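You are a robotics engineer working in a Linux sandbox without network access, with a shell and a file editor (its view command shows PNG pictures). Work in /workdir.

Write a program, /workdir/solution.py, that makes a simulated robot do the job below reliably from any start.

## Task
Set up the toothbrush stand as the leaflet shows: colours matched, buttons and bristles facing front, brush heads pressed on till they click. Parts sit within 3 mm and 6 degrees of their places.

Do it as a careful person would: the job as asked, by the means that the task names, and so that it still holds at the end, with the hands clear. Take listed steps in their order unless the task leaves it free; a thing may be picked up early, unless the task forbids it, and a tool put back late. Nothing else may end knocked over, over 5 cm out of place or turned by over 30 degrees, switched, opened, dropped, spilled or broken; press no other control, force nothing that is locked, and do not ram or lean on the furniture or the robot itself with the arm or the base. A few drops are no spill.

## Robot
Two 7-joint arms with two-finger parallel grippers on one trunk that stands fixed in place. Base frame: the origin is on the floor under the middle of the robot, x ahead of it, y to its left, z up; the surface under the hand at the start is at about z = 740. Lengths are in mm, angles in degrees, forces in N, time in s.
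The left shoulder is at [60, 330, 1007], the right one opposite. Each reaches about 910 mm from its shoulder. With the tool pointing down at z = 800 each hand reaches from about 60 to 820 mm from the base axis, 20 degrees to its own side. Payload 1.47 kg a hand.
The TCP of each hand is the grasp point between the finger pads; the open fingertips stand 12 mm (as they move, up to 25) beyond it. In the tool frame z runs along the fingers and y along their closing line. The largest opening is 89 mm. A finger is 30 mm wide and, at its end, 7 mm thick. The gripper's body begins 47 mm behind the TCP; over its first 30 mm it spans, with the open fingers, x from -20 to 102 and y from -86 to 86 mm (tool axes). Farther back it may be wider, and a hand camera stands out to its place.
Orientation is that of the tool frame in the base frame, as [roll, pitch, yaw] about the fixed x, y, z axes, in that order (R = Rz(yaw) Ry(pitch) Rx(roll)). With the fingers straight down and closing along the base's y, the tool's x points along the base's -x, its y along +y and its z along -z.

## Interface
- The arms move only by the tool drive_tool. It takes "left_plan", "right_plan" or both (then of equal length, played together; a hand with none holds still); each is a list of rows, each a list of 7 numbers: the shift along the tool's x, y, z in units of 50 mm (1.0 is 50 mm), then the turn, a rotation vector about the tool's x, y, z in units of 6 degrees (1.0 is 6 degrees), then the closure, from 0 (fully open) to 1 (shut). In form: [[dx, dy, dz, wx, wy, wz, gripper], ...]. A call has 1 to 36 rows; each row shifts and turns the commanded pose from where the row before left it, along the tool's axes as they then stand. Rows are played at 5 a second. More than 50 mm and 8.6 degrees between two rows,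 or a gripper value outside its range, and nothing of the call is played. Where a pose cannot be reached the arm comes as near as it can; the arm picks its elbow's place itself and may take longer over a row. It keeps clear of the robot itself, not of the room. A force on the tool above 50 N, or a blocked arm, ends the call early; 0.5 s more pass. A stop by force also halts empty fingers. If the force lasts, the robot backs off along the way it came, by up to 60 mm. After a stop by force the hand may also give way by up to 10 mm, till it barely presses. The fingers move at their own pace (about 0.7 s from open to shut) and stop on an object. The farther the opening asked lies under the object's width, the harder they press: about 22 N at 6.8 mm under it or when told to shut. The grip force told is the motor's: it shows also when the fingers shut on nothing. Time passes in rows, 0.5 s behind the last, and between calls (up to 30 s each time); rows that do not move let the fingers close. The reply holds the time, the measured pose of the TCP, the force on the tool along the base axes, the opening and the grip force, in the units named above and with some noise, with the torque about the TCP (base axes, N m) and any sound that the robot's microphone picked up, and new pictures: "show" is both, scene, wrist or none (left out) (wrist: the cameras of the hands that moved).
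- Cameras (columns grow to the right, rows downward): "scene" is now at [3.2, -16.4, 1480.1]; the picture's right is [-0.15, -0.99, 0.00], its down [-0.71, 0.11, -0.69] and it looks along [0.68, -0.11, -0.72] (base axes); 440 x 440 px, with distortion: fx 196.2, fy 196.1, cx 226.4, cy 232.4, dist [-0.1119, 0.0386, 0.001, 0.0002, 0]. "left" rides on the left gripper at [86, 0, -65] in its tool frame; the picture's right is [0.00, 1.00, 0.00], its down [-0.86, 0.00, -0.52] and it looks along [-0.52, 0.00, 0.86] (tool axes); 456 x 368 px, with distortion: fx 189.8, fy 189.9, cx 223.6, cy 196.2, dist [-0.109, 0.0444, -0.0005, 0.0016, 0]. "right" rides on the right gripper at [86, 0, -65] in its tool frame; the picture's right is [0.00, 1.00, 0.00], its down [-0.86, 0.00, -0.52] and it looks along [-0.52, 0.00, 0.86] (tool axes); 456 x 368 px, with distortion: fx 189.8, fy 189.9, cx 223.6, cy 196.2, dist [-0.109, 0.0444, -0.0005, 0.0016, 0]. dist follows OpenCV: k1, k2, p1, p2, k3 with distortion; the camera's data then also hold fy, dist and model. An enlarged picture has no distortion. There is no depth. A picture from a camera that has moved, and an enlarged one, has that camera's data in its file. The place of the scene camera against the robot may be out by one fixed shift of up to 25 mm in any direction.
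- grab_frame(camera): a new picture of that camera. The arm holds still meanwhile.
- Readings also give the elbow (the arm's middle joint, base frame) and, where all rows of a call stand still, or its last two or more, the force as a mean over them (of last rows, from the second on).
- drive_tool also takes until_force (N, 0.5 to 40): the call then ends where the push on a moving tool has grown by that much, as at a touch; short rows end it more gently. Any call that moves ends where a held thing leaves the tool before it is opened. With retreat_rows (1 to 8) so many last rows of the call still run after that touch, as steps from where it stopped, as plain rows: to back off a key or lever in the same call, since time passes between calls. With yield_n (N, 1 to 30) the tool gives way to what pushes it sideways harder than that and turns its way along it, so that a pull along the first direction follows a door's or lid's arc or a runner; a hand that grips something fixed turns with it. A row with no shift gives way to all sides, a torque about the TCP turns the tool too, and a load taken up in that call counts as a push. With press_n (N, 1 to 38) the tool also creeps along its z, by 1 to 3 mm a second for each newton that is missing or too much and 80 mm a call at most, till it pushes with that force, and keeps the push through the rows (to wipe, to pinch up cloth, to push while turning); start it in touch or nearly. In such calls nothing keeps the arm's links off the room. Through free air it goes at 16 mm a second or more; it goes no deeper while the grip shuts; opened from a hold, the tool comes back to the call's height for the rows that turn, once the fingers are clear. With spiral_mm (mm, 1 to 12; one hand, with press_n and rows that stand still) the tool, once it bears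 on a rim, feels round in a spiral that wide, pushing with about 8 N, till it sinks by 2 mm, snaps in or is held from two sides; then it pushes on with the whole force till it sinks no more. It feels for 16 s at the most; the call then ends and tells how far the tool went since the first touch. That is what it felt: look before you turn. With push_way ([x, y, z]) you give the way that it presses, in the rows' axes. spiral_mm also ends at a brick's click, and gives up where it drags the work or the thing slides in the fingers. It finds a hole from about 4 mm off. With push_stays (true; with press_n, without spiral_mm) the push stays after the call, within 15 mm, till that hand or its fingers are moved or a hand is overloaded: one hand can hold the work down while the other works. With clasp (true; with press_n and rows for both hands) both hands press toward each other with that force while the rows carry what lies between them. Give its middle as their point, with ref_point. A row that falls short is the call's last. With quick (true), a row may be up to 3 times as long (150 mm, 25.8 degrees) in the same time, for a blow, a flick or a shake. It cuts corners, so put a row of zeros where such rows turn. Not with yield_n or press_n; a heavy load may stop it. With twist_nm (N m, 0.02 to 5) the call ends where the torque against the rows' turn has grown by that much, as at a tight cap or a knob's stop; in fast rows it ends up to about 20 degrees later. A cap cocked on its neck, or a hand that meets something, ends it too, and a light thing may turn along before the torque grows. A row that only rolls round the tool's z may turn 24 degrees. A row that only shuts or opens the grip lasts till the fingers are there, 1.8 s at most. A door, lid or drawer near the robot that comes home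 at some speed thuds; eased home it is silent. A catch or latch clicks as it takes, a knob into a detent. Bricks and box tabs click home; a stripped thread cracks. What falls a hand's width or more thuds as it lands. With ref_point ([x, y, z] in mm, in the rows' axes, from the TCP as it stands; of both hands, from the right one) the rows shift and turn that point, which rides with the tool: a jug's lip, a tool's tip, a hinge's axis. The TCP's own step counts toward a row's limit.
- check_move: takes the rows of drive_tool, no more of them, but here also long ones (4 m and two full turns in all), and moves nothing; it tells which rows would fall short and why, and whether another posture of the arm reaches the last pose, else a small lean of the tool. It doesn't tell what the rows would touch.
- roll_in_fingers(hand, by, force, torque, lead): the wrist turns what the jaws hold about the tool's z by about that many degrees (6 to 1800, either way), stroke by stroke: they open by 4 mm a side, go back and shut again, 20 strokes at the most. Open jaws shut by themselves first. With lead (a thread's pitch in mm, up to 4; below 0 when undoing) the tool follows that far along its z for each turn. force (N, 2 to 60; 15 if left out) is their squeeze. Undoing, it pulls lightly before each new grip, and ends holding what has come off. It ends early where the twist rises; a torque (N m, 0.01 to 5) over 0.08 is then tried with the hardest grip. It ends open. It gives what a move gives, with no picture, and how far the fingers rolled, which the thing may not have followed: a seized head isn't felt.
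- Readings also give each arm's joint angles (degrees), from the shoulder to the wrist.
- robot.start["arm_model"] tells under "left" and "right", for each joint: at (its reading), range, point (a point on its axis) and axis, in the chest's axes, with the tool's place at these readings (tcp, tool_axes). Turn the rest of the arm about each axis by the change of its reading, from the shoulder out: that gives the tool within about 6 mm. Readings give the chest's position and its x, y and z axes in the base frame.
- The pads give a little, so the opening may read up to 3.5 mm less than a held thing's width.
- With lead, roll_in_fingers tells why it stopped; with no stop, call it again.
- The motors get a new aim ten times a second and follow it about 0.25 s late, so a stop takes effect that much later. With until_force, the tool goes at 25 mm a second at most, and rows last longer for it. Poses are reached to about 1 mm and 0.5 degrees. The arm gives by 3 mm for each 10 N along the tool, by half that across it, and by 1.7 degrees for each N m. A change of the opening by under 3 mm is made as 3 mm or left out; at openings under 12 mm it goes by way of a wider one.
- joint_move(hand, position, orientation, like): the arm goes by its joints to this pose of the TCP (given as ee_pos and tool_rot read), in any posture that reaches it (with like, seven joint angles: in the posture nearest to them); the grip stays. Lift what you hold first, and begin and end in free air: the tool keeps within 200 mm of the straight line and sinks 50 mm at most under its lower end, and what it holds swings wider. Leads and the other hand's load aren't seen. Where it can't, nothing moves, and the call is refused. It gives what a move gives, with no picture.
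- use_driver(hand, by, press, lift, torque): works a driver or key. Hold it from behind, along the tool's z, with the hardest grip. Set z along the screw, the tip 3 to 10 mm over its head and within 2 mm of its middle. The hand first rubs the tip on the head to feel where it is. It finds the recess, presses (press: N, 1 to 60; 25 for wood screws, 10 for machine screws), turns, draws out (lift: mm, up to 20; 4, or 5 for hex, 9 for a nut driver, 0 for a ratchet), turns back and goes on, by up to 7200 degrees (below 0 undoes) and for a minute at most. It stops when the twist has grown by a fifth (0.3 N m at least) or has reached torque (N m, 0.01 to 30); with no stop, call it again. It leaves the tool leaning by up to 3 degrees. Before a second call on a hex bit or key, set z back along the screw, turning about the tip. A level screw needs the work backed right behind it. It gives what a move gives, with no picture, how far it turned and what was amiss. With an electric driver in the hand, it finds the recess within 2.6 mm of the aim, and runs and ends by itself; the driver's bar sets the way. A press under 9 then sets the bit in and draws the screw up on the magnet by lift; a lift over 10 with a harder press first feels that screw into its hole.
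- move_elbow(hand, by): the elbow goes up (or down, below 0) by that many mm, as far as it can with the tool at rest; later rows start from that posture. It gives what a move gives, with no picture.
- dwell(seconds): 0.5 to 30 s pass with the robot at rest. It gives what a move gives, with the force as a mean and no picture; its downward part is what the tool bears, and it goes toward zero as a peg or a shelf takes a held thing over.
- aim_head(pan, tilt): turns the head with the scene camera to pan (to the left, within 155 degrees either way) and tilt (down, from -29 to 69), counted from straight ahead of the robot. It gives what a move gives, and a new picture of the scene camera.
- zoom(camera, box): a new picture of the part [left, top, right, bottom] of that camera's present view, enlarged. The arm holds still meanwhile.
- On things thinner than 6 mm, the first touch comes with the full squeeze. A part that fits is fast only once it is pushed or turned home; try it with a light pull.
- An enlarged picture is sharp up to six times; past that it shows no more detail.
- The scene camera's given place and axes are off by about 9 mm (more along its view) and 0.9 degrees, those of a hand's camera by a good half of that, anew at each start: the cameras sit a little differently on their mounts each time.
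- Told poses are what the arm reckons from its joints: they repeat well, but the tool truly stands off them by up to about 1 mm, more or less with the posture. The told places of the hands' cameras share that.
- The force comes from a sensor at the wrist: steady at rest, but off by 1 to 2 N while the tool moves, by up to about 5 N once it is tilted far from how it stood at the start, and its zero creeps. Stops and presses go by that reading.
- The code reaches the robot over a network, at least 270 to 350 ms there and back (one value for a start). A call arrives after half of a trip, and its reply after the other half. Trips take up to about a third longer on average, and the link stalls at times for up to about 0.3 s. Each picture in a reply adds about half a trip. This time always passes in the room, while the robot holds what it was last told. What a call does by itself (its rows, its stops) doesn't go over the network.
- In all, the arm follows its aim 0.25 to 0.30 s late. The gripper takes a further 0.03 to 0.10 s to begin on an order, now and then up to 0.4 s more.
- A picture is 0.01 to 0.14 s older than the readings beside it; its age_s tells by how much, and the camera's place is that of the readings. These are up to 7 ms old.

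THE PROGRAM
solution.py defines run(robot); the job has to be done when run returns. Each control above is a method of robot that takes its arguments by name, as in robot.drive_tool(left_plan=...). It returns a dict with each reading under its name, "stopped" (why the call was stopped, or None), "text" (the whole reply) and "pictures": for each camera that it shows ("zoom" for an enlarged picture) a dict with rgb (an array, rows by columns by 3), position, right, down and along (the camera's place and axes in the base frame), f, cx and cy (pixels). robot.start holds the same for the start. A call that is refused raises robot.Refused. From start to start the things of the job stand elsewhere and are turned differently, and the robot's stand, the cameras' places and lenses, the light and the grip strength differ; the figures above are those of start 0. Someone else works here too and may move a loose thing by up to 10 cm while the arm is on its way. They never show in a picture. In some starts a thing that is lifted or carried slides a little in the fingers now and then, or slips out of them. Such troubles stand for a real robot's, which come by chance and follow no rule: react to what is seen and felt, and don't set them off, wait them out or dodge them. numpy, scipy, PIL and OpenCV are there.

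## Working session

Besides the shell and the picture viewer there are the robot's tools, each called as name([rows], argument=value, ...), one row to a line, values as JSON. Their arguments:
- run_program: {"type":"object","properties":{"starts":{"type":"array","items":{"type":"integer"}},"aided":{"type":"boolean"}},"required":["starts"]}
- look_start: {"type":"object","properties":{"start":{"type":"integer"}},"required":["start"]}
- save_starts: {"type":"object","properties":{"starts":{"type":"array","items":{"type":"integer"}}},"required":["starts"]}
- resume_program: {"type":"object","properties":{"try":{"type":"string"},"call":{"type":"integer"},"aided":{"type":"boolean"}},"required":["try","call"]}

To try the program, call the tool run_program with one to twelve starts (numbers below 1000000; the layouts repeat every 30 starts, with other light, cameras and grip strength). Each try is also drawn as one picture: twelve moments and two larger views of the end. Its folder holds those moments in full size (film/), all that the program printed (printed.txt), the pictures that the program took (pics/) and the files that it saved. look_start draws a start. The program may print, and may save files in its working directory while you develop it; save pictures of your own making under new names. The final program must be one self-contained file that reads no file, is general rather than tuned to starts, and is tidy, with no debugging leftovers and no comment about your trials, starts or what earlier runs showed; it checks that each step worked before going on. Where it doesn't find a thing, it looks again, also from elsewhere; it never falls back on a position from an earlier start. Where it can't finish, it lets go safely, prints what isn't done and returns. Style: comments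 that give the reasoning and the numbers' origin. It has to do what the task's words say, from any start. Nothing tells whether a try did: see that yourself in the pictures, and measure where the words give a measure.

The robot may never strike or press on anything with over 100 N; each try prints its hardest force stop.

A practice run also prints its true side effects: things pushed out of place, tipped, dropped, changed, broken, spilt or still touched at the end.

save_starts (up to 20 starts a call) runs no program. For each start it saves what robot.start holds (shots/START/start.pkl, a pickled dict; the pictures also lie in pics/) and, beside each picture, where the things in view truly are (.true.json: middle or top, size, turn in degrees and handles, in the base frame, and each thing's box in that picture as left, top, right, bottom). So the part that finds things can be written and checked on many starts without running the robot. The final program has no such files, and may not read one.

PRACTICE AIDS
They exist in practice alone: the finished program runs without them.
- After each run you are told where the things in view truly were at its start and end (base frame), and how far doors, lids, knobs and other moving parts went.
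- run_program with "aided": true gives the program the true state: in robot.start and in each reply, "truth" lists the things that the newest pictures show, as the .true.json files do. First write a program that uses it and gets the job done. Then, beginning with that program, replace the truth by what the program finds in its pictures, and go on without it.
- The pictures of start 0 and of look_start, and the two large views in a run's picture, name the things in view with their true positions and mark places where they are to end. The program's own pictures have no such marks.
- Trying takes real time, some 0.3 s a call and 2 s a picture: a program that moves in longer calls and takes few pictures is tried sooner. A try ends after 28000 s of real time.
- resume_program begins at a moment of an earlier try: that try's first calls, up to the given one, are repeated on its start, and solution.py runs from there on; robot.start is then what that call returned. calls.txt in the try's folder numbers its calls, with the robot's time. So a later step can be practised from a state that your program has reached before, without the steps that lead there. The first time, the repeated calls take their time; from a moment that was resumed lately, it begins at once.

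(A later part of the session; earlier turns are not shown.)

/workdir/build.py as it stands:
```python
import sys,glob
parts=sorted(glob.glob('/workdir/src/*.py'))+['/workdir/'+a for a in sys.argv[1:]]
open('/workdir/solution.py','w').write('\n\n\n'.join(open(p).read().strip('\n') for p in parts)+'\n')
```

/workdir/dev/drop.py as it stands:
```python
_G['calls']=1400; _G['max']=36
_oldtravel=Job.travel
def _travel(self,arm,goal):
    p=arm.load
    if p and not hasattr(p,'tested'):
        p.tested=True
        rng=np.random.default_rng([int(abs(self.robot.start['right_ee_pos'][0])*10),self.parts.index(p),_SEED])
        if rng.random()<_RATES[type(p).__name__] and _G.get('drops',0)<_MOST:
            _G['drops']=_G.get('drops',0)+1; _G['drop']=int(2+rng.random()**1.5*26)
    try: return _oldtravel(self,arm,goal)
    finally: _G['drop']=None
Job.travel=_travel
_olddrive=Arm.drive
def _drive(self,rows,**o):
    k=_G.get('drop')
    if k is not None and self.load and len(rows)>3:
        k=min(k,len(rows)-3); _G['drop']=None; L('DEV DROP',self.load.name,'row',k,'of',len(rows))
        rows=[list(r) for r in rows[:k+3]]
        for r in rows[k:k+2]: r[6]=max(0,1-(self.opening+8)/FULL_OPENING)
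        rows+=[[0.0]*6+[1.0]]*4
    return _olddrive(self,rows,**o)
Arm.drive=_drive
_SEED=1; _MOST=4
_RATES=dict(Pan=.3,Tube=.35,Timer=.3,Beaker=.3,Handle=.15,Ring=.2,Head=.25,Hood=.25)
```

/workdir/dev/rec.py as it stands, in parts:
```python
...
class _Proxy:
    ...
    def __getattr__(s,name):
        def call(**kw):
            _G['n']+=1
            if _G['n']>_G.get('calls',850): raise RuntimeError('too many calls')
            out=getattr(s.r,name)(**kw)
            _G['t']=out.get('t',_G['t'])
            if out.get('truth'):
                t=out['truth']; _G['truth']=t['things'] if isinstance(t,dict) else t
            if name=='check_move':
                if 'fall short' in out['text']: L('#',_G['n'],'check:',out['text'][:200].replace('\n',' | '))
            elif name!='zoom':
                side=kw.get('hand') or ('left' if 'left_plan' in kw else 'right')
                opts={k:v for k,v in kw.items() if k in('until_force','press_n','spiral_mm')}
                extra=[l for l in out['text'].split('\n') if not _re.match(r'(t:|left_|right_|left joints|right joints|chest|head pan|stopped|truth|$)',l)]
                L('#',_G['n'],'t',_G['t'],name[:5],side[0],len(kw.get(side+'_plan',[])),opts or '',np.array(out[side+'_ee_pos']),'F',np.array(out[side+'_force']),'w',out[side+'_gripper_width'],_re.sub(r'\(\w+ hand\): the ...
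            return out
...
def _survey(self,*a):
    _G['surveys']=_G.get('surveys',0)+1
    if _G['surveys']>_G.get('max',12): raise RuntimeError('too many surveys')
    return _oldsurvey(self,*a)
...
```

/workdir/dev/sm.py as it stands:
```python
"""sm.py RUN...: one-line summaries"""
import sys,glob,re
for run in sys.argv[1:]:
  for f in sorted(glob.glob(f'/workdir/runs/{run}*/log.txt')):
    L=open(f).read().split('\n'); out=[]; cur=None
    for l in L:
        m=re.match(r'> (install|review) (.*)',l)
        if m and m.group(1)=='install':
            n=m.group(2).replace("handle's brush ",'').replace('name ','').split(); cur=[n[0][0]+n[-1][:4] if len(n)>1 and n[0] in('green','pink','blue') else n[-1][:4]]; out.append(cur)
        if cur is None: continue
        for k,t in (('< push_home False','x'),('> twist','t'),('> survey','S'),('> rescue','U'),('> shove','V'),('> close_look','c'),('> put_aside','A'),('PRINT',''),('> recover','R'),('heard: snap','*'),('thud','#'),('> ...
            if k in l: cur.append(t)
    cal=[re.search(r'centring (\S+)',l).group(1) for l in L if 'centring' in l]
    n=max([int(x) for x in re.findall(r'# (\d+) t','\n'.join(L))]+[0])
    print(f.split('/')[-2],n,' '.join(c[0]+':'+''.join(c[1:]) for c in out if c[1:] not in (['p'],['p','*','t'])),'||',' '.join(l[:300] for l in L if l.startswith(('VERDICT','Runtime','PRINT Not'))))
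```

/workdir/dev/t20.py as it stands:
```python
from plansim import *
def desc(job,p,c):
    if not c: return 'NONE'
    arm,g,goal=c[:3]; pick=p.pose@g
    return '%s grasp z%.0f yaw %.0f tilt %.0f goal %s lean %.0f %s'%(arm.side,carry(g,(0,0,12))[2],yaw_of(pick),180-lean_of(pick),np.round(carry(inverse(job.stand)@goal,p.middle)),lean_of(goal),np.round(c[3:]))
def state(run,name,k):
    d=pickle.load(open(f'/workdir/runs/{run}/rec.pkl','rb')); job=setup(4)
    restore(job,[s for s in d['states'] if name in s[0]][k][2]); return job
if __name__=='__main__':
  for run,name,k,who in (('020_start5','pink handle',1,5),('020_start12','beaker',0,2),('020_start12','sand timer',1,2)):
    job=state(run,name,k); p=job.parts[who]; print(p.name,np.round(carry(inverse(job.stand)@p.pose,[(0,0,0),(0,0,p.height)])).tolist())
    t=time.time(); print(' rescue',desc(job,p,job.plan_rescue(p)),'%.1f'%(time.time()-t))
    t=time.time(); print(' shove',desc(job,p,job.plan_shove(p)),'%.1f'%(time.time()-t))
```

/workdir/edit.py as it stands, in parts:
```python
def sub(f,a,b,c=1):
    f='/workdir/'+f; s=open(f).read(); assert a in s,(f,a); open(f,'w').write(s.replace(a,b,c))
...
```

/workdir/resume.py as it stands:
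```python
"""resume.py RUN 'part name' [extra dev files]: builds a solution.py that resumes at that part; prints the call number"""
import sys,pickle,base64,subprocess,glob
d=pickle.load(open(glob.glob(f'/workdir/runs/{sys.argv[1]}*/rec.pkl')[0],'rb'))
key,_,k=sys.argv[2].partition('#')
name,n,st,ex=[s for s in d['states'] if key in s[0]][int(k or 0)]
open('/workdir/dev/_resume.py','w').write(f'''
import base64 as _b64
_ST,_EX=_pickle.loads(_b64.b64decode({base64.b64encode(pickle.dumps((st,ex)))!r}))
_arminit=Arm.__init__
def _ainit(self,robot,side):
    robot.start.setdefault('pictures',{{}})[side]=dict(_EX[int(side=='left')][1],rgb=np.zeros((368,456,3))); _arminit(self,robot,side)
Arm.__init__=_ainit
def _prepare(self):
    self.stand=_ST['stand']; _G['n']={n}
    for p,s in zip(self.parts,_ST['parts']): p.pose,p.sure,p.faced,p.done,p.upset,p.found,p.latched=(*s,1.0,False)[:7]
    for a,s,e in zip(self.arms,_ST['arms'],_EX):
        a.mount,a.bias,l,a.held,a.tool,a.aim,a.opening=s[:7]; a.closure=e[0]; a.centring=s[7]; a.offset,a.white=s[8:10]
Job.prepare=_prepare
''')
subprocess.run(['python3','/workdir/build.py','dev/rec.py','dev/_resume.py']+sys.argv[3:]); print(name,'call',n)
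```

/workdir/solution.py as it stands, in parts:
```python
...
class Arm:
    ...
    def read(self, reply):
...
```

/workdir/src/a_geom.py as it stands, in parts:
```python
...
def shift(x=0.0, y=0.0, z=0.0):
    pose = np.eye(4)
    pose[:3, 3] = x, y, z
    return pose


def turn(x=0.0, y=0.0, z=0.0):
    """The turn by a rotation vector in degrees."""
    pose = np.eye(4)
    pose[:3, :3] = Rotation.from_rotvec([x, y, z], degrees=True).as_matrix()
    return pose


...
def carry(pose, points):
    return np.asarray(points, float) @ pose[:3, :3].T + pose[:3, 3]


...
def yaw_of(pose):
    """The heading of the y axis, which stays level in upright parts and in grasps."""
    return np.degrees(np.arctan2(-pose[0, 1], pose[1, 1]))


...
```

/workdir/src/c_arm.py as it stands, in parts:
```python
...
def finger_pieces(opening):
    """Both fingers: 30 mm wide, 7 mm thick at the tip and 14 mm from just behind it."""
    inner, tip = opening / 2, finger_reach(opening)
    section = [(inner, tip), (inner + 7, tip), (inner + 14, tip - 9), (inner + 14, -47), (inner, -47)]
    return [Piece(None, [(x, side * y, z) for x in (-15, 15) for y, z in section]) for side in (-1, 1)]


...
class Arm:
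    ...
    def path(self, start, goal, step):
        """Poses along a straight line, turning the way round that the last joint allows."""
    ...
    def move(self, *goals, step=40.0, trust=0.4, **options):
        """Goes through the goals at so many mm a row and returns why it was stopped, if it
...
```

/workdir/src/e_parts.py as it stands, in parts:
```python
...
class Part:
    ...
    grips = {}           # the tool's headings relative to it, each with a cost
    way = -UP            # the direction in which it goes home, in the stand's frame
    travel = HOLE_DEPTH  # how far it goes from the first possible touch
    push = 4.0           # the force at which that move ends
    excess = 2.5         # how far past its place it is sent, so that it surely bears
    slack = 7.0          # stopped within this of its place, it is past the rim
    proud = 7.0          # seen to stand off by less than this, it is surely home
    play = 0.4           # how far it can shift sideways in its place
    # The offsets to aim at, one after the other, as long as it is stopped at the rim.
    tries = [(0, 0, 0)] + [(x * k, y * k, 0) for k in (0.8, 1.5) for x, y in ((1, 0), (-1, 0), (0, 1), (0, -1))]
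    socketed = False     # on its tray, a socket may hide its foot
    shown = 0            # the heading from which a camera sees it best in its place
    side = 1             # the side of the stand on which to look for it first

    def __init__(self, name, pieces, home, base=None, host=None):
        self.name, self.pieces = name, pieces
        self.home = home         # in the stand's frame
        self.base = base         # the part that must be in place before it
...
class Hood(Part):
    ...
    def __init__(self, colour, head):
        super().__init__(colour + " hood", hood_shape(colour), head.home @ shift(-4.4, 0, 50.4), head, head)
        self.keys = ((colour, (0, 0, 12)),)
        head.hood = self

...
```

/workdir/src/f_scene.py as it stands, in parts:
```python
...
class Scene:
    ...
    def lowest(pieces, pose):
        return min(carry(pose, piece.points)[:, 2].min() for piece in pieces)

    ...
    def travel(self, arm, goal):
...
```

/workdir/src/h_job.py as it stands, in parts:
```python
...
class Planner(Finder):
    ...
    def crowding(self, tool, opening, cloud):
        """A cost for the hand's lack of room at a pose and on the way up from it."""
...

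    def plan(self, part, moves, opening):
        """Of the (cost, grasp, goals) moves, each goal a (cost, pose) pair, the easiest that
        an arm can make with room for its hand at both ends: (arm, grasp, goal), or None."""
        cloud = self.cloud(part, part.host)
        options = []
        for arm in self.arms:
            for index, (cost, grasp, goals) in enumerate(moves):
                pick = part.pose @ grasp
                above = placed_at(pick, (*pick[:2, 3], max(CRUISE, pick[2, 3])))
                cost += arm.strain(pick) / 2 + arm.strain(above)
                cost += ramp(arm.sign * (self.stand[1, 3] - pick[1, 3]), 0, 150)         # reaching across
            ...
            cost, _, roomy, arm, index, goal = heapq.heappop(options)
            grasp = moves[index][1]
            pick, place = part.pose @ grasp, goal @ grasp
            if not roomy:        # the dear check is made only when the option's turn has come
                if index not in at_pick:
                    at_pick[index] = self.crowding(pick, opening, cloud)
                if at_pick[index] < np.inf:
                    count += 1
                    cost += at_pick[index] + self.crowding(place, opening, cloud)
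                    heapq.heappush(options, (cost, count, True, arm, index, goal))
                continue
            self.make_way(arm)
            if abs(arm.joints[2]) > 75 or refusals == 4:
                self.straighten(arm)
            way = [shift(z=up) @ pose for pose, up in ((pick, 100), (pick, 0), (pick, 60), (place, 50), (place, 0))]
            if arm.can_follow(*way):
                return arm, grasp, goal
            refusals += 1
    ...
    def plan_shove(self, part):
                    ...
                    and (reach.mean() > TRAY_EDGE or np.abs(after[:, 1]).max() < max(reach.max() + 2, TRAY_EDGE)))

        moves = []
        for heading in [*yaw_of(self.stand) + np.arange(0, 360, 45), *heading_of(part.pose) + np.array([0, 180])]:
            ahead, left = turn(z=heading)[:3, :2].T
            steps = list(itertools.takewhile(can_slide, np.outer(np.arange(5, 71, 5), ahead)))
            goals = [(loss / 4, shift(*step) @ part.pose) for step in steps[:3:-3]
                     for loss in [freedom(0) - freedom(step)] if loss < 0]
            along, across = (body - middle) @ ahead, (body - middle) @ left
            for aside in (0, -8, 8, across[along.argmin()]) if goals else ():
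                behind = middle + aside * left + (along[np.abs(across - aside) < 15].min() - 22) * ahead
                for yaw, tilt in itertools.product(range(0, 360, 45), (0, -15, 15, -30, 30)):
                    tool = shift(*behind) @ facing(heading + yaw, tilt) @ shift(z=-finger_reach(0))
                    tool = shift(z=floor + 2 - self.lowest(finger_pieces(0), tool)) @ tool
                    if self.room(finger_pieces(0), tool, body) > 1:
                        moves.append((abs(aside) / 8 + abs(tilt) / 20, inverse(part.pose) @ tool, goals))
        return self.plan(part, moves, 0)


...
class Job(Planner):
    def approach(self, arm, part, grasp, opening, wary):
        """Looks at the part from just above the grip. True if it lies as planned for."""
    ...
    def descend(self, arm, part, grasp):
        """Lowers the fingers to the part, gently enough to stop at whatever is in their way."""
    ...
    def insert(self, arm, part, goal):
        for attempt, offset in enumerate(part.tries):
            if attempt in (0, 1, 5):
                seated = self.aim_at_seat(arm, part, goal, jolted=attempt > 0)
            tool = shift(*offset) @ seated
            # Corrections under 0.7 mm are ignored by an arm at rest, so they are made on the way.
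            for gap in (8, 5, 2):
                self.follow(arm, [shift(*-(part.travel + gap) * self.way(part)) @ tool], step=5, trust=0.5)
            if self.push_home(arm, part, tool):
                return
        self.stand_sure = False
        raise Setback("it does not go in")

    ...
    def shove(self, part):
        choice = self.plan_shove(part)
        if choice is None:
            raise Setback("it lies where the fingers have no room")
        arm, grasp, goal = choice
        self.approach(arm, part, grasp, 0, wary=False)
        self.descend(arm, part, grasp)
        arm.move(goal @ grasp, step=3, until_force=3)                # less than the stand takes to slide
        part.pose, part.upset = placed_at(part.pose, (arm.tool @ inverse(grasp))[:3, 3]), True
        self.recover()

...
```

```bash
cd /workdir; cat > /tmp/e.py <<'E'
import sys; sys.path.insert(0,'/workdir')
from edit import sub,between
sub('src/e_parts.py','head.home @ shift(-4.4, 0, 50.4)','head.home @ shift(-3.8, 0, 50.4)')
sub('src/e_parts.py','''    # The offsets to aim at, one after the other, as long as it is stopped at the rim.
''','''    # The offsets to aim at, one after the other, as long as it is stopped at the rim. Here x
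    # is the way the camera looks, along which it measures least well.
''')
sub('src/h_job.py','''            tool = shift(*offset) @ seated
''','''            tool = shift(*carry(turn(z=yaw_of(seated)), offset)) @ seated
''')
sub('src/h_job.py','''    def plan(self, part, moves, opening):
''','''    def plan(self, part, moves, opening, sliding=False):
''')
sub('src/h_job.py','''        an arm can make with room for its hand at both ends: (arm, grasp, goal), or None."""''','''        an arm can make with room for its hand at both ends, or all along if the part is to
        slide: (arm, grasp, goal), or None."""''')
sub('src/h_job.py','''                    cost += at_pick[index] + self.crowding(place, opening, cloud)
''','''                    stops = arm.path(pick, place, 15.0) if sliding else [place]
                    cost += at_pick[index] + max(self.crowding(stop, opening, cloud) for stop in stops)
''')
sub('src/h_job.py','return self.plan(part, moves, 0)','return self.plan(part, moves, 0, sliding=True)')
sub('src/h_job.py','''            along, across = (body - middle) @ ahead, (body - middle) @ left
''','''            along, across = (body - middle) @ ahead, (body - middle) @ left
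            # As high as will not tip it over, so as to pass over a tray's rim.
            height = np.clip(body[along < along.min() + 3, 2].mean() - 2, floor + 2, floor + 12)
''')
sub('src/h_job.py','tool = shift(z=floor + 2 - self.lowest(finger_pieces(0), tool)) @ tool','tool = shift(z=height - self.lowest(finger_pieces(0), tool)) @ tool')
sub('src/h_job.py','''        self.approach(arm, part, grasp, 0, wary=False)
        self.descend(arm, part, grasp)
        arm.move(goal @ grasp, step=3, until_force=3)                # less than the stand takes to slide
''','''        arm.closure = 1.0
        self.travel(arm, shift(z=30) @ part.pose @ grasp)
        self.descend(arm, part, grasp)
        self.stand_sure = not arm.move(goal @ grasp, step=3, until_force=4)
''')
E
python3 /tmp/e.py; cd dev; export OMP_NUM_THREADS=1; python3 t20.py; cd ..; sed -i "s/_G.get('calls',850)/_G.get('calls',1400)/; s/_G.get('max',12)/_G.get('max',36)/" dev/rec.py; echo "_G['calls']=400" > dev/short.py; python3 resume.py 020_start5 'pink handle#1' dev/short.py
```

```text
pink handle [[76.0, 130.0, -27.0], [-78.0, 131.0, -27.0]]
 rescue NONE 1.8
 shove left grasp z-22 yaw -90 tilt 30 goal [-41. 130. -27.] lean 90 [] 4.5
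sand timer [[13.0, 1.0, 11.0], [99.0, -0.0, 12.0]]
 rescue right grasp z70 yaw -1 tilt 0 goal [-105.  -50.  -29.] lean 90 [24. 12.] 0.8
 shove right grasp z6 yaw -135 tilt 0 goal [74. 18. 12.] lean 90 [] 1.3
sand timer [[85.0, 34.0, 11.0], [-1.0, 39.0, 12.0]]
 rescue NONE 2.3
 shove NONE 17.5
pink handle call 259
```

resume_program(try="020_start5", call=259, aided=true)

```text
start 5: the program ran to its end; ended at 774 s after 142 calls; force stops 0; side effects: none; picture: runs/022_start5/film.png
truly, at the start (base frame, mm): toothbrush handle middle [615.0, 355.0, 821.0], turned -115.0 degrees; name ring middle [415.0, 275.0, 754.0], turned -90.0 degrees; bristle hood middle [478.0, 395.0, 756.0], turned 113.0 degrees; toothbrush handle middle [615.0, 275.0, 821.0], turned -75.0 degrees; name ring middle [415.0, 435.0, 754.0], turned -90.0 degrees; bristle hood middle [477.0, 275.0, 756.0], turned -90.0 degrees; toothbrush handle middle [615.0, 435.0, 821.0], turned -60.0 degrees; name ring middle [415.0, 355.0, 754.0], turned -90.0 degrees; bristle hood middle [477.0, 435.0, 756.0], turned -90.0 degrees; drip pan middle [424.0, -234.0, 751.0], turned -83.0 degrees; mint paste tube middle [564.0, -137.0, 806.0], turned -83.0 degrees; sand timer middle [503.0, -211.0, 787.0], turned 98.0 degrees; rinsing beaker middle [558.0, -270.0, 782.0], turned 96.0 degrees; click-on brush head middle [543.0, 435.0, 780.0], turned -90.0 degrees; click-on brush head middle [543.0, 355.0, 780.0], turned -90.0 degrees; click-on brush head middle [543.0, 275.0, 780.0], turned -90.0 degrees
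truly, at the end (base frame, mm): toothbrush handle middle [526.0, 137.0, 840.0], turned -92.0 degrees; name ring middle [415.0, 275.0, 754.0], turned -90.0 degrees; bristle hood middle [478.0, 395.0, 756.0], turned 113.0 degrees; toothbrush handle middle [526.0, 65.0, 840.0], turned -91.0 degrees; name ring middle [527.0, 65.0, 896.0], turned -137.0 degrees; toothbrush handle middle [526.0, -7.0, 840.0], turned -89.0 degrees; name ring middle [526.0, -7.0, 896.0], turned -134.0 degrees; bristle hood middle [477.0, 435.0, 756.0], turned -90.0 degrees; drip pan middle [516.0, 66.0, 753.0], turned -90.0 degrees; mint paste tube middle [590.0, 152.0, 826.0], turned -89.0 degrees; sand timer middle [591.0, 91.0, 806.0], turned 134.0 degrees; rinsing beaker middle [590.0, 11.0, 819.0], turned 123.0 degrees; click-on brush head middle [543.0, 435.0, 780.0], turned -90.0 degrees; click-on brush head middle [543.0, 355.0, 780.0], turned -90.0 degrees; click-on brush head middle [543.0, 275.0, 780.0], turned -90.0 degrees; brush parts tray middle [515.0, 355.0, 749.0], turned -90.0 degrees
RuntimeError('too many calls')
```

```bash
cd /workdir/dev; python3 sm.py 022 | cut -c1-200;  grep -E "until_force|> rescue|> shove|PRINT" ../runs/022_start5/log.txt | sed -n 1,30p | cut -c1-130 | sed "s/'until_force'//"
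```

```text
022_start5 399 phand:UVRcUpRScUpUpcp || RuntimeError: too many calls VERDICT blue name ring [  1. -72.   1.] yaw 0 tilt 0; green handle's brush head [  19.  282. -154.] yaw -0 tilt 0; pink handle's br
  > rescue pink handle
    > shove pink handle
      # 265 t 511.7 drive l 7 {: 4} [624.6 216.7 780.1] F [-0.2  0.4  0.1] w 0.0  
      # 266 t 515.4 drive l 14 {: 4} [583.  216.  780.1] F [-0.5  0.1  0.2] w 0.0  
  > rescue pink handle
      # 280 t 545.9 drive l 9 {: 4} [475.3 193.1 772.8] F [-0.6  0.4  0.6] w 37.9 stopped in row 9  
  PRINT pink handle: the held thing left the tool
  > rescue pink handle
      # 311 t 601.9 drive l 10 {: 4} [475.7 198.6 774.9] F [-0.2  0.3  0.5] w 37.9 stopped in row 10  
      # 316 t 612.0 drive l 4 {: 4} [371.2  27.2 783.6] F [-0.3  0.1 -1.1] w 26.4  
      # 317 t 614.8 drive l 22 {: 2.5} [371.6  27.1 775.9] F [-0.5 -0.2  0. ] w 26.4 stopped in row 10  
  > rescue pink handle
      # 328 t 636.4 drive r 11 {: 4} [397.7  18.8 769.6] F [ 0.3 -0.5  2.1] w 37.9 stopped in row 11  
      # 333 t 647.4 drive r 4 {: 4} [420.8   0.2 818.6] F [ 1.3  0.3 -1.3] w 26.9  
      # 334 t 649.6 drive r 36 {: 2.5} [421.2   0.7 813.8] F [ 1.7  0.8 -0.8] w 26.9 stopped in row 7  
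    # 357 t 699.7 drive r 19 {: 4} [421.3  19.2 855.9] F [0.  0.5 0.5] w 40.1  
      # 365 t 716.4 drive r 23 {: 4.0} [526.8  64.5 878.8] F [0.1 0.1 1. ] w 25.9 stopped in row 23  
    # 382 t 742.7 drive l 5 {: 4} [415.5 435.  775.8] F [-0.3 -0.1 -0.3] w 33.6  
      # 390 t 762.3 drive l 29 {: 3.0} [527.3  64.5 920.1] F [-0.4 -0.1  0.4] w 17.3 stopped in row 29  
```

```bash
cd /workdir; sed -i 's/_SEED=1/_SEED=2/' dev/drop.py; python3 build.py dev/rec.py dev/drop.py; python3 -c "import ast;ast.parse(open('solution.py').read())"
```

```text
(no output)
```

run_program(starts=[4,6,7,8,9,11,13,30,35,42], aided=true)

```text
start 4: the program ran to its end; ended at 1080 s after 628 calls; force stops 0; side effects: none; picture: runs/023_start4/film.png
truly, at the start (base frame, mm): toothbrush handle middle [515.0, 255.0, 821.0], turned -115.0 degrees; name ring middle [315.0, 175.0, 754.0], turned -90.0 degrees; bristle hood middle [476.0, 282.0, 756.0], turned -2.0 degrees; toothbrush handle middle [515.0, 175.0, 821.0], turned -75.0 degrees; name ring middle [315.0, 335.0, 754.0], turned -90.0 degrees; bristle hood middle [396.0, 144.0, 756.0], turned -55.0 degrees; toothbrush handle middle [515.0, 335.0, 821.0], turned -60.0 degrees; name ring middle [315.0, 255.0, 754.0], turned -90.0 degrees; bristle hood middle [377.0, 335.0, 756.0], turned -90.0 degrees; drip pan middle [334.0, -325.0, 751.0], turned -90.0 degrees; mint paste tube middle [485.0, -245.0, 806.0], turned -90.0 degrees; sand timer middle [425.0, -297.0, 787.0], turned 152.0 degrees; rinsing beaker middle [485.0, -395.0, 782.0], turned -90.0 degrees; click-on brush head middle [443.0, 335.0, 780.0], turned -90.0 degrees; click-on brush head middle [443.0, 255.0, 780.0], turned -90.0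 degrees; click-on brush head middle [443.0, 175.0, 780.0], turned -90.0 degrees
truly, at the end (base frame, mm): toothbrush handle middle [426.0, 37.0, 840.0], turned -91.0 degrees; name ring middle [427.0, 37.0, 895.0], turned -103.0 degrees; bristle hood middle [423.0, 37.0, 961.0], turned -90.0 degrees; toothbrush handle middle [426.0, -35.0, 840.0], turned -89.0 degrees; bristle hood middle [422.0, -34.0, 961.0], turned -90.0 degrees; toothbrush handle middle [426.0, -106.0, 840.0], turned -89.0 degrees; bristle hood middle [423.0, -107.0, 961.0], turned -89.0 degrees; drip pan middle [416.0, -35.0, 753.0], turned -90.0 degrees; mint paste tube middle [490.0, 52.0, 826.0], turned -90.0 degrees; sand timer middle [490.0, -10.0, 806.0], turned -163.0 degrees; rinsing beaker middle [491.0, -88.0, 819.0], turned -45.0 degrees; click-on brush head middle [424.0, 37.0, 934.0], turned -90.0 degrees; click-on brush head middle [424.0, -106.0, 934.0], turned -91.0 degrees; click-on brush head middle [424.0, -35.0, 934.0], turned -91.0 degrees; brush extras tray middle [415.0, -325.0, 748.0], turned -90.0 degrees; brush parts tray middle [415.0, 256.0, 749.0], turned -90.0 degrees
The toothbrush stand is set up.

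start 6: the program ran to its end; ended at 2326 s after 1401 calls; force stops 0; side effects: none; picture: runs/023_start6/film.png
truly, at the start (base frame, mm): toothbrush handle middle [615.0, 355.0, 821.0], turned -115.0 degrees; name ring middle [415.0, 275.0, 754.0], turned -90.0 degrees; bristle hood middle [540.0, 399.0, 756.0], turned 104.0 degrees; toothbrush handle middle [615.0, 275.0, 821.0], turned -75.0 degrees; name ring middle [415.0, 435.0, 754.0], turned -90.0 degrees; bristle hood middle [491.0, 274.0, 756.0], turned -131.0 degrees; toothbrush handle middle [615.0, 435.0, 821.0], turned -60.0 degrees; name ring middle [415.0, 355.0, 754.0], turned -90.0 degrees; bristle hood middle [477.0, 435.0, 756.0], turned -90.0 degrees; drip pan middle [430.0, -214.0, 751.0], turned -96.0 degrees; mint paste tube middle [589.0, -152.0, 806.0], turned -96.0 degrees; sand timer middle [524.0, -166.0, 787.0], turned 97.0 degrees; rinsing beaker middle [523.0, -283.0, 782.0], turned 17.0 degrees; click-on brush head middle [543.0, 435.0, 780.0], turned -90.0 degrees; click-on brush head middle [543.0, 355.0, 780.0], turned -90.0 degrees; click-on brush head middle [543.0, 275.0, 780.0], turned -90.0 degrees
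truly, at the end (base frame, mm): toothbrush handle middle [526.0, 137.0, 840.0], turned -92.0 degrees; name ring middle [466.0, 123.0, 743.0], turned 46.0 degrees; bristle hood middle [527.0, 404.0, 753.0], turned 104.0 degrees; toothbrush handle middle [526.0, 65.0, 840.0], turned -90.0 degrees; name ring middle [527.0, 64.0, 896.0], turned -134.0 degrees; bristle hood middle [522.0, 64.0, 961.0], turned -89.0 degrees; toothbrush handle middle [526.0, -7.0, 840.0], turned -89.0 degrees; name ring middle [526.0, -7.0, 896.0], turned -128.0 degrees; bristle hood middle [422.0, 65.0, 749.0], turned -76.0 degrees; drip pan middle [516.0, 65.0, 753.0], turned -90.0 degrees; mint paste tube middle [590.0, 151.0, 826.0], turned -90.0 degrees; sand timer middle [591.0, 91.0, 806.0], turned 115.0 degrees; rinsing beaker middle [591.0, 12.0, 819.0], turned 46.0 degrees; click-on brush head middle [506.0, 435.0, 780.0], turned -90.0 degrees; click-on brush head middle [524.0, 65.0, 934.0], turned -90.0 degrees; click-on brush head middle [524.0, -7.0, 934.0], turned -90.0 degrees
RuntimeError('too many calls')

start 7: the program ran to its end; ended at 1112 s after 643 calls; force stops 0; side effects: none; picture: runs/023_start7/film.png
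truly, at the start (base frame, mm): toothbrush handle middle [565.0, 405.0, 821.0], turned -115.0 degrees; name ring middle [365.0, 325.0, 754.0], turned -90.0 degrees; bristle hood middle [502.0, 363.0, 756.0], turned -78.0 degrees; toothbrush handle middle [565.0, 325.0, 821.0], turned -75.0 degrees; name ring middle [365.0, 485.0, 754.0], turned -90.0 degrees; bristle hood middle [524.0, 293.0, 756.0], turned 57.0 degrees; toothbrush handle middle [565.0, 485.0, 821.0], turned -60.0 degrees; name ring middle [365.0, 405.0, 754.0], turned -90.0 degrees; bristle hood middle [427.0, 485.0, 756.0], turned -90.0 degrees; drip pan middle [382.0, -178.0, 751.0], turned -89.0 degrees; mint paste tube middle [532.0, -96.0, 806.0], turned -89.0 degrees; sand timer middle [533.0, -171.0, 787.0], turned -89.0 degrees; rinsing beaker middle [534.0, -246.0, 782.0], turned -89.0 degrees; click-on brush head middle [493.0, 485.0, 780.0], turned -90.0 degrees; click-on brush head middle [493.0, 405.0, 780.0], turned -90.0 degrees; click-on brush head middle [493.0, 325.0, 780.0], turned -90.0 degrees
truly, at the end (base frame, mm): toothbrush handle middle [476.0, 187.0, 840.0], turned -89.0 degrees; name ring middle [476.0, 187.0, 895.0], turned -103.0 degrees; bristle hood middle [472.0, 187.0, 961.0], turned -87.0 degrees; toothbrush handle middle [476.0, 115.0, 840.0], turned -89.0 degrees; name ring middle [476.0, 115.0, 896.0], turned -148.0 degrees; bristle hood middle [472.0, 115.0, 961.0], turned 92.0 degrees; toothbrush handle middle [476.0, 43.0, 840.0], turned -89.0 degrees; name ring middle [476.0, 43.0, 896.0], turned -136.0 degrees; bristle hood middle [472.0, 43.0, 961.0], turned -88.0 degrees; drip pan middle [466.0, 116.0, 753.0], turned -90.0 degrees; mint paste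 tube middle [540.0, 201.0, 826.0], turned -90.0 degrees; sand timer middle [540.0, 142.0, 806.0], turned -59.0 degrees; rinsing beaker middle [540.0, 61.0, 819.0], turned -59.0 degrees; click-on brush head middle [474.0, 187.0, 934.0], turned -89.0 degrees; click-on brush head middle [474.0, 115.0, 935.0], turned -90.0 degrees; click-on brush head middle [474.0, 43.0, 934.0], turned -90.0 degrees
The toothbrush stand is set up.

start 8: the program ran to its end; ended at 1255 s after 684 calls; force stops 0; side effects: none; picture: runs/023_start8/film.png
truly, at the start (base frame, mm): toothbrush handle middle [565.0, 305.0, 821.0], turned -115.0 degrees; name ring middle [365.0, 225.0, 754.0], turned -90.0 degrees; bristle hood middle [500.0, 265.0, 756.0], turned -14.0 degrees; toothbrush handle middle [565.0, 225.0, 821.0], turned -75.0 degrees; name ring middle [365.0, 385.0, 754.0], turned -90.0 degrees; bristle hood middle [427.0, 225.0, 756.0], turned -90.0 degrees; toothbrush handle middle [565.0, 385.0, 821.0], turned -60.0 degrees; name ring middle [365.0, 305.0, 754.0], turned -90.0 degrees; bristle hood middle [427.0, 385.0, 756.0], turned -90.0 degrees; drip pan middle [360.0, -272.0, 751.0], turned -93.0 degrees; mint paste tube middle [537.0, -227.0, 806.0], turned 152.0 degrees; sand timer middle [469.0, -236.0, 787.0], turned 109.0 degrees; rinsing beaker middle [449.0, -319.0, 782.0], turned -13.0 degrees; click-on brush head middle [493.0, 385.0, 780.0], turned -90.0 degrees; click-on brush head middle [493.0, 305.0, 780.0], turned -90.0 degrees; click-on brush head middle [493.0, 225.0, 780.0], turned -90.0 degrees
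truly, at the end (base frame, mm): toothbrush handle middle [476.0, 87.0, 840.0], turned -93.0 degrees; name ring middle [476.0, 87.0, 896.0], turned -109.0 degrees; bristle hood middle [499.0, 265.0, 756.0], turned -14.0 degrees; toothbrush handle middle [476.0, 15.0, 840.0], turned -90.0 degrees; name ring middle [476.0, 15.0, 896.0], turned -133.0 degrees; bristle hood middle [472.0, 15.0, 961.0], turned -90.0 degrees; toothbrush handle middle [476.0, -57.0, 840.0], turned -89.0 degrees; name ring middle [477.0, -57.0, 895.0], turned -134.0 degrees; bristle hood middle [472.0, -57.0, 961.0], turned -88.0 degrees; drip pan middle [466.0, 15.0, 753.0], turned -90.0 degrees; mint paste tube middle [540.0, 101.0, 826.0], turned -90.0 degrees; sand timer middle [540.0, 41.0, 806.0], turned 120.0 degrees; rinsing beaker middle [540.0, -38.0, 819.0], turned 17.0 degrees; click-on brush head middle [486.0, 107.0, 941.0], turned -154.0 degrees; click-on brush head middle [474.0, -57.0, 934.0], turned -91.0 degrees; click-on brush head middle [474.0, 15.0, 934.0], turned -90.0 degrees
Not done: blue handle's brush head, blue hood

start 9: the program ran to its end; ended at 1121 s after 643 calls; force stops 0; side effects: none; picture: runs/023_start9/film.png
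truly, at the start (base frame, mm): toothbrush handle middle [565.0, 305.0, 821.0], turned -115.0 degrees; name ring middle [365.0, 225.0, 754.0], turned -90.0 degrees; bristle hood middle [437.0, 270.0, 756.0], turned 66.0 degrees; toothbrush handle middle [565.0, 225.0, 821.0], turned -75.0 degrees; name ring middle [365.0, 385.0, 754.0], turned -90.0 degrees; bristle hood middle [447.0, 204.0, 756.0], turned -171.0 degrees; toothbrush handle middle [565.0, 385.0, 821.0], turned -60.0 degrees; name ring middle [365.0, 305.0, 754.0], turned -90.0 degrees; bristle hood middle [427.0, 385.0, 756.0], turned -90.0 degrees; drip pan middle [384.0, -275.0, 751.0], turned -90.0 degrees; mint paste tube middle [504.0, -201.0, 806.0], turned -16.0 degrees; sand timer middle [535.0, -270.0, 787.0], turned -90.0 degrees; rinsing beaker middle [478.0, -275.0, 782.0], turned 80.0 degrees; click-on brush head middle [493.0, 385.0, 780.0], turned -90.0 degrees; click-on brush head middle [493.0, 305.0, 780.0], turned -90.0 degrees; click-on brush head middle [493.0, 225.0, 780.0], turned -90.0 degrees
truly, at the end (base frame, mm): toothbrush handle middle [476.0, 87.0, 840.0], turned -91.0 degrees; name ring middle [476.0, 88.0, 895.0], turned -106.0 degrees; bristle hood middle [473.0, 87.0, 961.0], turned 92.0 degrees; toothbrush handle middle [476.0, 15.0, 840.0], turned -90.0 degrees; name ring middle [476.0, 15.0, 896.0], turned -138.0 degrees; bristle hood middle [472.0, 15.0, 961.0], turned 92.0 degrees; toothbrush handle middle [476.0, -57.0, 840.0], turned -90.0 degrees; name ring middle [477.0, -57.0, 896.0], turned -134.0 degrees; bristle hood middle [473.0, -56.0, 961.0], turned -89.0 degrees; drip pan middle [466.0, 15.0, 753.0], turned -90.0 degrees; mint paste tube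 middle [541.0, 102.0, 826.0], turned -90.0 degrees; sand timer middle [541.0, 41.0, 806.0], turned -60.0 degrees; rinsing beaker middle [540.0, -38.0, 819.0], turned 105.0 degrees; click-on brush head middle [474.0, 87.0, 934.0], turned -91.0 degrees; click-on brush head middle [474.0, -57.0, 934.0], turned -91.0 degrees; click-on brush head middle [474.0, 15.0, 934.0], turned -90.0 degrees
The toothbrush stand is set up.

start 11: the program ran to its end; ended at 1798 s after 973 calls; force stops 0; side effects: none; picture: runs/023_start11/film.png
truly, at the start (base frame, mm): toothbrush handle middle [515.0, 355.0, 821.0], turned -115.0 degrees; name ring middle [315.0, 275.0, 754.0], turned -90.0 degrees; bristle hood middle [359.0, 371.0, 756.0], turned 42.0 degrees; toothbrush handle middle [515.0, 275.0, 821.0], turned -75.0 degrees; name ring middle [315.0, 435.0, 754.0], turned -90.0 degrees; bristle hood middle [400.0, 268.0, 756.0], turned 59.0 degrees; toothbrush handle middle [515.0, 435.0, 821.0], turned -60.0 degrees; name ring middle [315.0, 355.0, 754.0], turned -90.0 degrees; bristle hood middle [377.0, 435.0, 756.0], turned -90.0 degrees; drip pan middle [310.0, -218.0, 751.0], turned -94.0 degrees; mint paste tube middle [412.0, -147.0, 806.0], turned -117.0 degrees; sand timer middle [461.0, -224.0, 787.0], turned -94.0 degrees; rinsing beaker middle [401.0, -289.0, 782.0], turned -64.0 degrees; click-on brush head middle [443.0, 435.0, 780.0], turned -90.0 degrees; click-on brush head middle [443.0, 355.0, 780.0], turned -90.0 degrees; click-on brush head middle [443.0, 275.0, 780.0], turned -90.0 degrees
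truly, at the end (base frame, mm): toothbrush handle middle [426.0, 138.0, 840.0], turned -90.0 degrees; name ring middle [426.0, 138.0, 896.0], turned -106.0 degrees; bristle hood middle [422.0, 138.0, 961.0], turned 92.0 degrees; toothbrush handle middle [426.0, 65.0, 840.0], turned -90.0 degrees; name ring middle [426.0, 65.0, 896.0], turned -151.0 degrees; bristle hood middle [422.0, 65.0, 961.0], turned 91.0 degrees; toothbrush handle middle [426.0, -7.0, 840.0], turned -88.0 degrees; name ring middle [426.0, -6.0, 896.0], turned -135.0 degrees; bristle hood middle [422.0, -6.0, 961.0], turned 92.0 degrees; drip pan middle [416.0, 66.0, 753.0], turned -90.0 degrees; mint paste tube middle [490.0, 151.0, 826.0], turned -90.0 degrees; sand timer middle [490.0, 92.0, 806.0], turned -62.0 degrees; rinsing beaker middle [490.0, 11.0, 819.0], turned -32.0 degrees; click-on brush head middle [424.0, 138.0, 934.0], turned -91.0 degrees; click-on brush head middle [424.0, 65.0, 934.0], turned -91.0 degrees; click-on brush head middle [424.0, -7.0, 934.0], turned -90.0 degrees
The toothbrush stand is set up.

start 13: the program ran to its end; ended at 1354 s after 692 calls; force stops 0; side effects: none; picture: runs/023_start13/film.png
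truly, at the start (base frame, mm): toothbrush handle middle [615.0, 255.0, 821.0], turned -115.0 degrees; name ring middle [415.0, 175.0, 754.0], turned -90.0 degrees; bristle hood middle [505.0, 252.0, 756.0], turned -11.0 degrees; toothbrush handle middle [615.0, 175.0, 821.0], turned -75.0 degrees; name ring middle [415.0, 335.0, 754.0], turned -90.0 degrees; bristle hood middle [477.0, 175.0, 756.0], turned -90.0 degrees; toothbrush handle middle [615.0, 335.0, 821.0], turned -60.0 degrees; name ring middle [415.0, 255.0, 754.0], turned -90.0 degrees; bristle hood middle [477.0, 335.0, 756.0], turned -90.0 degrees; drip pan middle [434.0, -325.0, 751.0], turned -90.0 degrees; mint paste tube middle [596.0, -292.0, 806.0], turned 104.0 degrees; sand timer middle [553.0, -393.0, 787.0], turned -54.0 degrees; rinsing beaker middle [520.0, -274.0, 782.0], turned -88.0 degrees; click-on brush head middle [543.0, 335.0, 780.0], turned -90.0 degrees; click-on brush head middle [543.0, 255.0, 780.0], turned -90.0 degrees; click-on brush head middle [543.0, 175.0, 780.0], turned -90.0 degrees
truly, at the end (base frame, mm): toothbrush handle middle [526.0, 37.0, 840.0], turned -93.0 degrees; name ring middle [526.0, 37.0, 896.0], turned -110.0 degrees; bristle hood middle [505.0, 252.0, 756.0], turned -11.0 degrees; toothbrush handle middle [526.0, -35.0, 840.0], turned -89.0 degrees; name ring middle [526.0, -35.0, 896.0], turned -136.0 degrees; bristle hood middle [522.0, -36.0, 961.0], turned -88.0 degrees; toothbrush handle middle [526.0, -108.0, 840.0], turned -89.0 degrees; name ring middle [526.0, -108.0, 896.0], turned -119.0 degrees; bristle hood middle [522.0, -108.0, 961.0], turned -88.0 degrees; drip pan middle [516.0, -36.0, 753.0], turned -90.0 degrees; mint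 paste tube middle [590.0, 51.0, 826.0], turned -90.0 degrees; sand timer middle [591.0, -9.0, 806.0], turned -9.0 degrees; rinsing beaker middle [590.0, -88.0, 819.0], turned -73.0 degrees; click-on brush head middle [524.0, -35.0, 934.0], turned -90.0 degrees; click-on brush head middle [524.0, -108.0, 934.0], turned -90.0 degrees; click-on brush head middle [702.0, 297.0, 746.0], turned 45.0 degrees
Not done: blue handle's brush head, blue hood

start 30: the program ran to its end; ended at 1535 s after 815 calls; force stops 0; side effects: none; picture: runs/023_start30/film.png
truly, at the start (base frame, mm): toothbrush handle middle [674.0, 262.0, 821.0], turned -114.0 degrees; name ring middle [476.0, 178.0, 754.0], turned -89.0 degrees; bristle hood middle [509.0, 267.0, 756.0], turned 112.0 degrees; toothbrush handle middle [675.0, 182.0, 821.0], turned -74.0 degrees; name ring middle [473.0, 338.0, 754.0], turned -89.0 degrees; bristle hood middle [565.0, 157.0, 756.0], turned 101.0 degrees; toothbrush handle middle [673.0, 342.0, 821.0], turned -59.0 degrees; name ring middle [474.0, 258.0, 754.0], turned -89.0 degrees; bristle hood middle [535.0, 339.0, 756.0], turned -89.0 degrees; drip pan middle [484.0, -325.0, 751.0], turned -90.0 degrees; mint paste tube middle [637.0, -288.0, 806.0], turned -144.0 degrees; sand timer middle [575.0, -256.0, 787.0], turned -84.0 degrees; rinsing beaker middle [635.0, -395.0, 782.0], turned -90.0 degrees; click-on brush head middle [601.0, 340.0, 780.0], turned -89.0 degrees; click-on brush head middle [602.0, 260.0, 780.0], turned -89.0 degrees; click-on brush head middle [603.0, 180.0, 780.0], turned -89.0 degrees
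truly, at the end (base frame, mm): toothbrush handle middle [576.0, 37.0, 840.0], turned -90.0 degrees; name ring middle [633.0, 83.0, 749.0], turned -180.0 degrees; bristle hood middle [508.0, 267.0, 756.0], turned 112.0 degrees; toothbrush handle middle [576.0, -35.0, 840.0], turned -91.0 degrees; name ring middle [576.0, -35.0, 896.0], turned -122.0 degrees; bristle hood middle [572.0, -36.0, 961.0], turned 89.0 degrees; toothbrush handle middle [576.0, -107.0, 840.0], turned -88.0 degrees; name ring middle [575.0, -107.0, 896.0], turned -120.0 degrees; bristle hood middle [572.0, -107.0, 961.0], turned -88.0 degrees; drip pan middle [566.0, -35.0, 753.0], turned -90.0 degrees; mint paste tube middle [640.0, 51.0, 826.0], turned -90.0 degrees; sand timer middle [641.0, -9.0, 806.0], turned -69.0 degrees; rinsing beaker middle [640.0, -89.0, 819.0], turned -60.0 degrees; click-on brush head middle [600.0, 340.0, 780.0], turned -89.0 degrees; click-on brush head middle [574.0, -35.0, 934.0], turned -91.0 degrees; click-on brush head middle [574.0, -107.0, 934.0], turned -90.0 degrees
Not done: blue name ring, blue handle's brush head, blue hood

start 35: the program ran to its end; ended at 1120 s after 653 calls; force stops 0; side effects: none; picture: runs/023_start35/film.png
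truly, at the start (base frame, mm): toothbrush handle middle [615.0, 355.0, 821.0], turned -115.0 degrees; name ring middle [415.0, 275.0, 754.0], turned -90.0 degrees; bristle hood middle [478.0, 395.0, 756.0], turned 113.0 degrees; toothbrush handle middle [615.0, 275.0, 821.0], turned -75.0 degrees; name ring middle [415.0, 435.0, 754.0], turned -90.0 degrees; bristle hood middle [477.0, 275.0, 756.0], turned -90.0 degrees; toothbrush handle middle [615.0, 435.0, 821.0], turned -60.0 degrees; name ring middle [415.0, 355.0, 754.0], turned -90.0 degrees; bristle hood middle [477.0, 435.0, 756.0], turned -90.0 degrees; drip pan middle [424.0, -234.0, 751.0], turned -83.0 degrees; mint paste tube middle [564.0, -137.0, 806.0], turned -83.0 degrees; sand timer middle [503.0, -211.0, 787.0], turned 98.0 degrees; rinsing beaker middle [558.0, -270.0, 782.0], turned 96.0 degrees; click-on brush head middle [543.0, 435.0, 780.0], turned -90.0 degrees; click-on brush head middle [543.0, 355.0, 780.0], turned -90.0 degrees; click-on brush head middle [543.0, 275.0, 780.0], turned -90.0 degrees
truly, at the end (base frame, mm): toothbrush handle middle [526.0, 138.0, 840.0], turned -89.0 degrees; name ring middle [526.0, 137.0, 896.0], turned -103.0 degrees; bristle hood middle [523.0, 137.0, 961.0], turned 92.0 degrees; toothbrush handle middle [526.0, 65.0, 840.0], turned -90.0 degrees; name ring middle [526.0, 65.0, 896.0], turned -135.0 degrees; bristle hood middle [522.0, 65.0, 961.0], turned 91.0 degrees; toothbrush handle middle [526.0, -7.0, 840.0], turned -89.0 degrees; name ring middle [526.0, -7.0, 896.0], turned -134.0 degrees; bristle hood middle [523.0, -7.0, 961.0], turned -88.0 degrees; drip pan middle [516.0, 65.0, 753.0], turned -90.0 degrees; mint paste tube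 middle [590.0, 151.0, 826.0], turned -90.0 degrees; sand timer middle [591.0, 92.0, 806.0], turned 128.0 degrees; rinsing beaker middle [590.0, 11.0, 819.0], turned 125.0 degrees; click-on brush head middle [524.0, 138.0, 934.0], turned -90.0 degrees; click-on brush head middle [524.0, 65.0, 934.0], turned -90.0 degrees; click-on brush head middle [524.0, -7.0, 934.0], turned -91.0 degrees
The toothbrush stand is set up.

start 42: the program ran to its end; ended at 1221 s after 650 calls; force stops 0; side effects: none; picture: runs/023_start42/film.png
truly, at the start (base frame, mm): toothbrush handle middle [565.0, 305.0, 821.0], turned -115.0 degrees; name ring middle [365.0, 225.0, 754.0], turned -90.0 degrees; bristle hood middle [394.0, 338.0, 756.0], turned 125.0 degrees; toothbrush handle middle [565.0, 225.0, 821.0], turned -75.0 degrees; name ring middle [365.0, 385.0, 754.0], turned -90.0 degrees; bristle hood middle [452.0, 218.0, 756.0], turned -154.0 degrees; toothbrush handle middle [565.0, 385.0, 821.0], turned -60.0 degrees; name ring middle [365.0, 305.0, 754.0], turned -90.0 degrees; bristle hood middle [427.0, 385.0, 756.0], turned -90.0 degrees; drip pan middle [377.0, -265.0, 751.0], turned -94.0 degrees; mint paste tube middle [541.0, -237.0, 806.0], turned 77.0 degrees; sand timer middle [463.0, -285.0, 787.0], turned 12.0 degrees; rinsing beaker middle [523.0, -344.0, 782.0], turned -94.0 degrees; click-on brush head middle [493.0, 385.0, 780.0], turned -90.0 degrees; click-on brush head middle [493.0, 305.0, 780.0], turned -90.0 degrees; click-on brush head middle [493.0, 225.0, 780.0], turned -90.0 degrees
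truly, at the end (base frame, mm): toothbrush handle middle [476.0, 87.0, 840.0], turned -92.0 degrees; name ring middle [476.0, 87.0, 896.0], turned -100.0 degrees; bristle hood middle [472.0, 86.0, 961.0], turned 90.0 degrees; toothbrush handle middle [476.0, 15.0, 840.0], turned -89.0 degrees; name ring middle [476.0, 15.0, 896.0], turned -135.0 degrees; bristle hood middle [472.0, 15.0, 961.0], turned -90.0 degrees; toothbrush handle middle [476.0, -57.0, 840.0], turned -89.0 degrees; name ring middle [476.0, -57.0, 895.0], turned -138.0 degrees; bristle hood middle [472.0, -58.0, 961.0], turned -89.0 degrees; drip pan middle [466.0, 15.0, 753.0], turned -90.0 degrees; mint paste tube middle [540.0, 101.0, 826.0], turned -90.0 degrees; sand timer middle [541.0, 41.0, 806.0], turned 44.0 degrees; rinsing beaker middle [540.0, -39.0, 819.0], turned -64.0 degrees; click-on brush head middle [474.0, 87.0, 934.0], turned -89.0 degrees; click-on brush head middle [474.0, -57.0, 934.0], turned -90.0 degrees; click-on brush head middle [474.0, 15.0, 934.0], turned -90.0 degrees
The toothbrush stand is set up.
```

```bash
cd /workdir/dev; python3 sm.py 023 | cut -c1-420; python3 slides.py 023
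```

```text
023_start11 972 pan:pDRScpRcp tube:pDRScUpUpcpRSScp ghand:px bhand:ppt ghood:pD#RScUpRcpxxxxxxxxxRARScUpcpxxxxxxxxxRA#ScUpUpcp bhood:pR || VERDICT OK
023_start13 691 pan:pDRScp tube:ppt phand:pDRScUpcp gring:px phead:pDRScp*t bhead:pDRScUVRUVRUVRUVRUVRUVRUVR ghood:pxx bhead:UVRUVRUVRUVRUVRUVRUVRUVR# bhead:UVRUVRUVRUVRUVRUVRUVRUVRR || PRINT Not done: blue handle's brush head, blue hood VERDICT blue handle's brush head [  0. -72.   0.] yaw -0 tilt 0; blue hood [  0. -73.   1.] yaw 2 tilt 1
023_start30 814 gring:Sp bring:pD#RScUVRUVRUVRUVRUVRUVRUVR ghead:SpDRScpxxxxxxxxxRAp*t bhand:pt ghood:pxx phood:pxx bring:cUpRcUpRcUpRcUpRcUVRcUVRUVRUVRUVR bring:UVRUVRUVRUVRUVRUVRUVRUVRR || PRINT Not done: blue name ring, blue handle's brush head, blue hood VERDICT blue name ring [  0. -72.   1.] yaw 0 tilt 0; blue handle's brush head [  0. -72.   0.] yaw -1 tilt 0; blue hood [  0. -73.   1.] yaw -1 tilt 4
023_start35 652 tube:pD ghand:pDRScp bhand:pDRAScUpcp bring:px ghood:RScp phood:pD#RScUpcp bhood:pR || VERDICT OK
023_start4 627 pan:pDRScp time:pxxxxxxxxxRAp pring:pD#RScp bhood:pR || VERDICT green name ring [  1. 144.  -1.] yaw 0 tilt 0; pink name ring [ 1. 72. -1.] yaw 0 tilt 0
023_start42 649 time:pDRScp phand:pDRScUpUpRcRScUpcp bring:pDRScURSc bhood:pR || VERDICT OK
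023_start6 1399 pan:RScp time:pDRScp gring:pD#RScp bring:pD#RScUpRcUpRcp#RScRRRR ghead:cSpDRScSp*t phead:cSp*t ghood:cUpUpUpUpUpUpUpUpUpUpUpUpUpUpUpUpUpUpUpUpUpUpUpUpUpUpUpUpUpUpUpUpUpUpUpUpUpUpUp phood:cp bring:RRRRRR || RuntimeError: too many calls VERDICT blue name ring [  1. -73.   1.] yaw 0 tilt 0; blue handle's brush head [ -0. -72.   0.] yaw 0 tilt 0; green hood [ 0. 71.  0.] yaw 1 tilt 2; blue hood [ -0. -73.
023_start7 642 bhand:ppt phead:pDRScp*t ghood:px bhood:pD#RScpxxxxxxxxxRApR || VERDICT OK
023_start8 683 pan:pDRScp tube:pDRAScp time:pDRScp bring:px bhead:pDRScUVRUVRUVRUVRUVRUVRUVR ghood:RScpx phood:px bhead:UVRUVRUVRUVRUVRUVRUVRUVR bhead:UVRUVRUVRUVRUVRUVRUVRUVRR || PRINT Not done: blue handle's brush head, blue hood VERDICT blue handle's brush head [12. 20.  7.] yaw -64 tilt 39; blue hood [  0. -72.   0.] yaw -0 tilt 4
023_start9 642 pan:pxx tube:pDRScp beak:pDRSc bhand:ppt bring:px ghood:pD#RScUpcp phood:pD#RScp bhood:pR || VERDICT OK
023_start11 28 tube:DROP | hood:DROP
023_start13 20 
023_start30 17 
023_start35 21 
023_start4 19 
023_start42 20 
023_start6 56 ring:DROP
023_start7 20 
023_start8 18 
023_start9 21 
```

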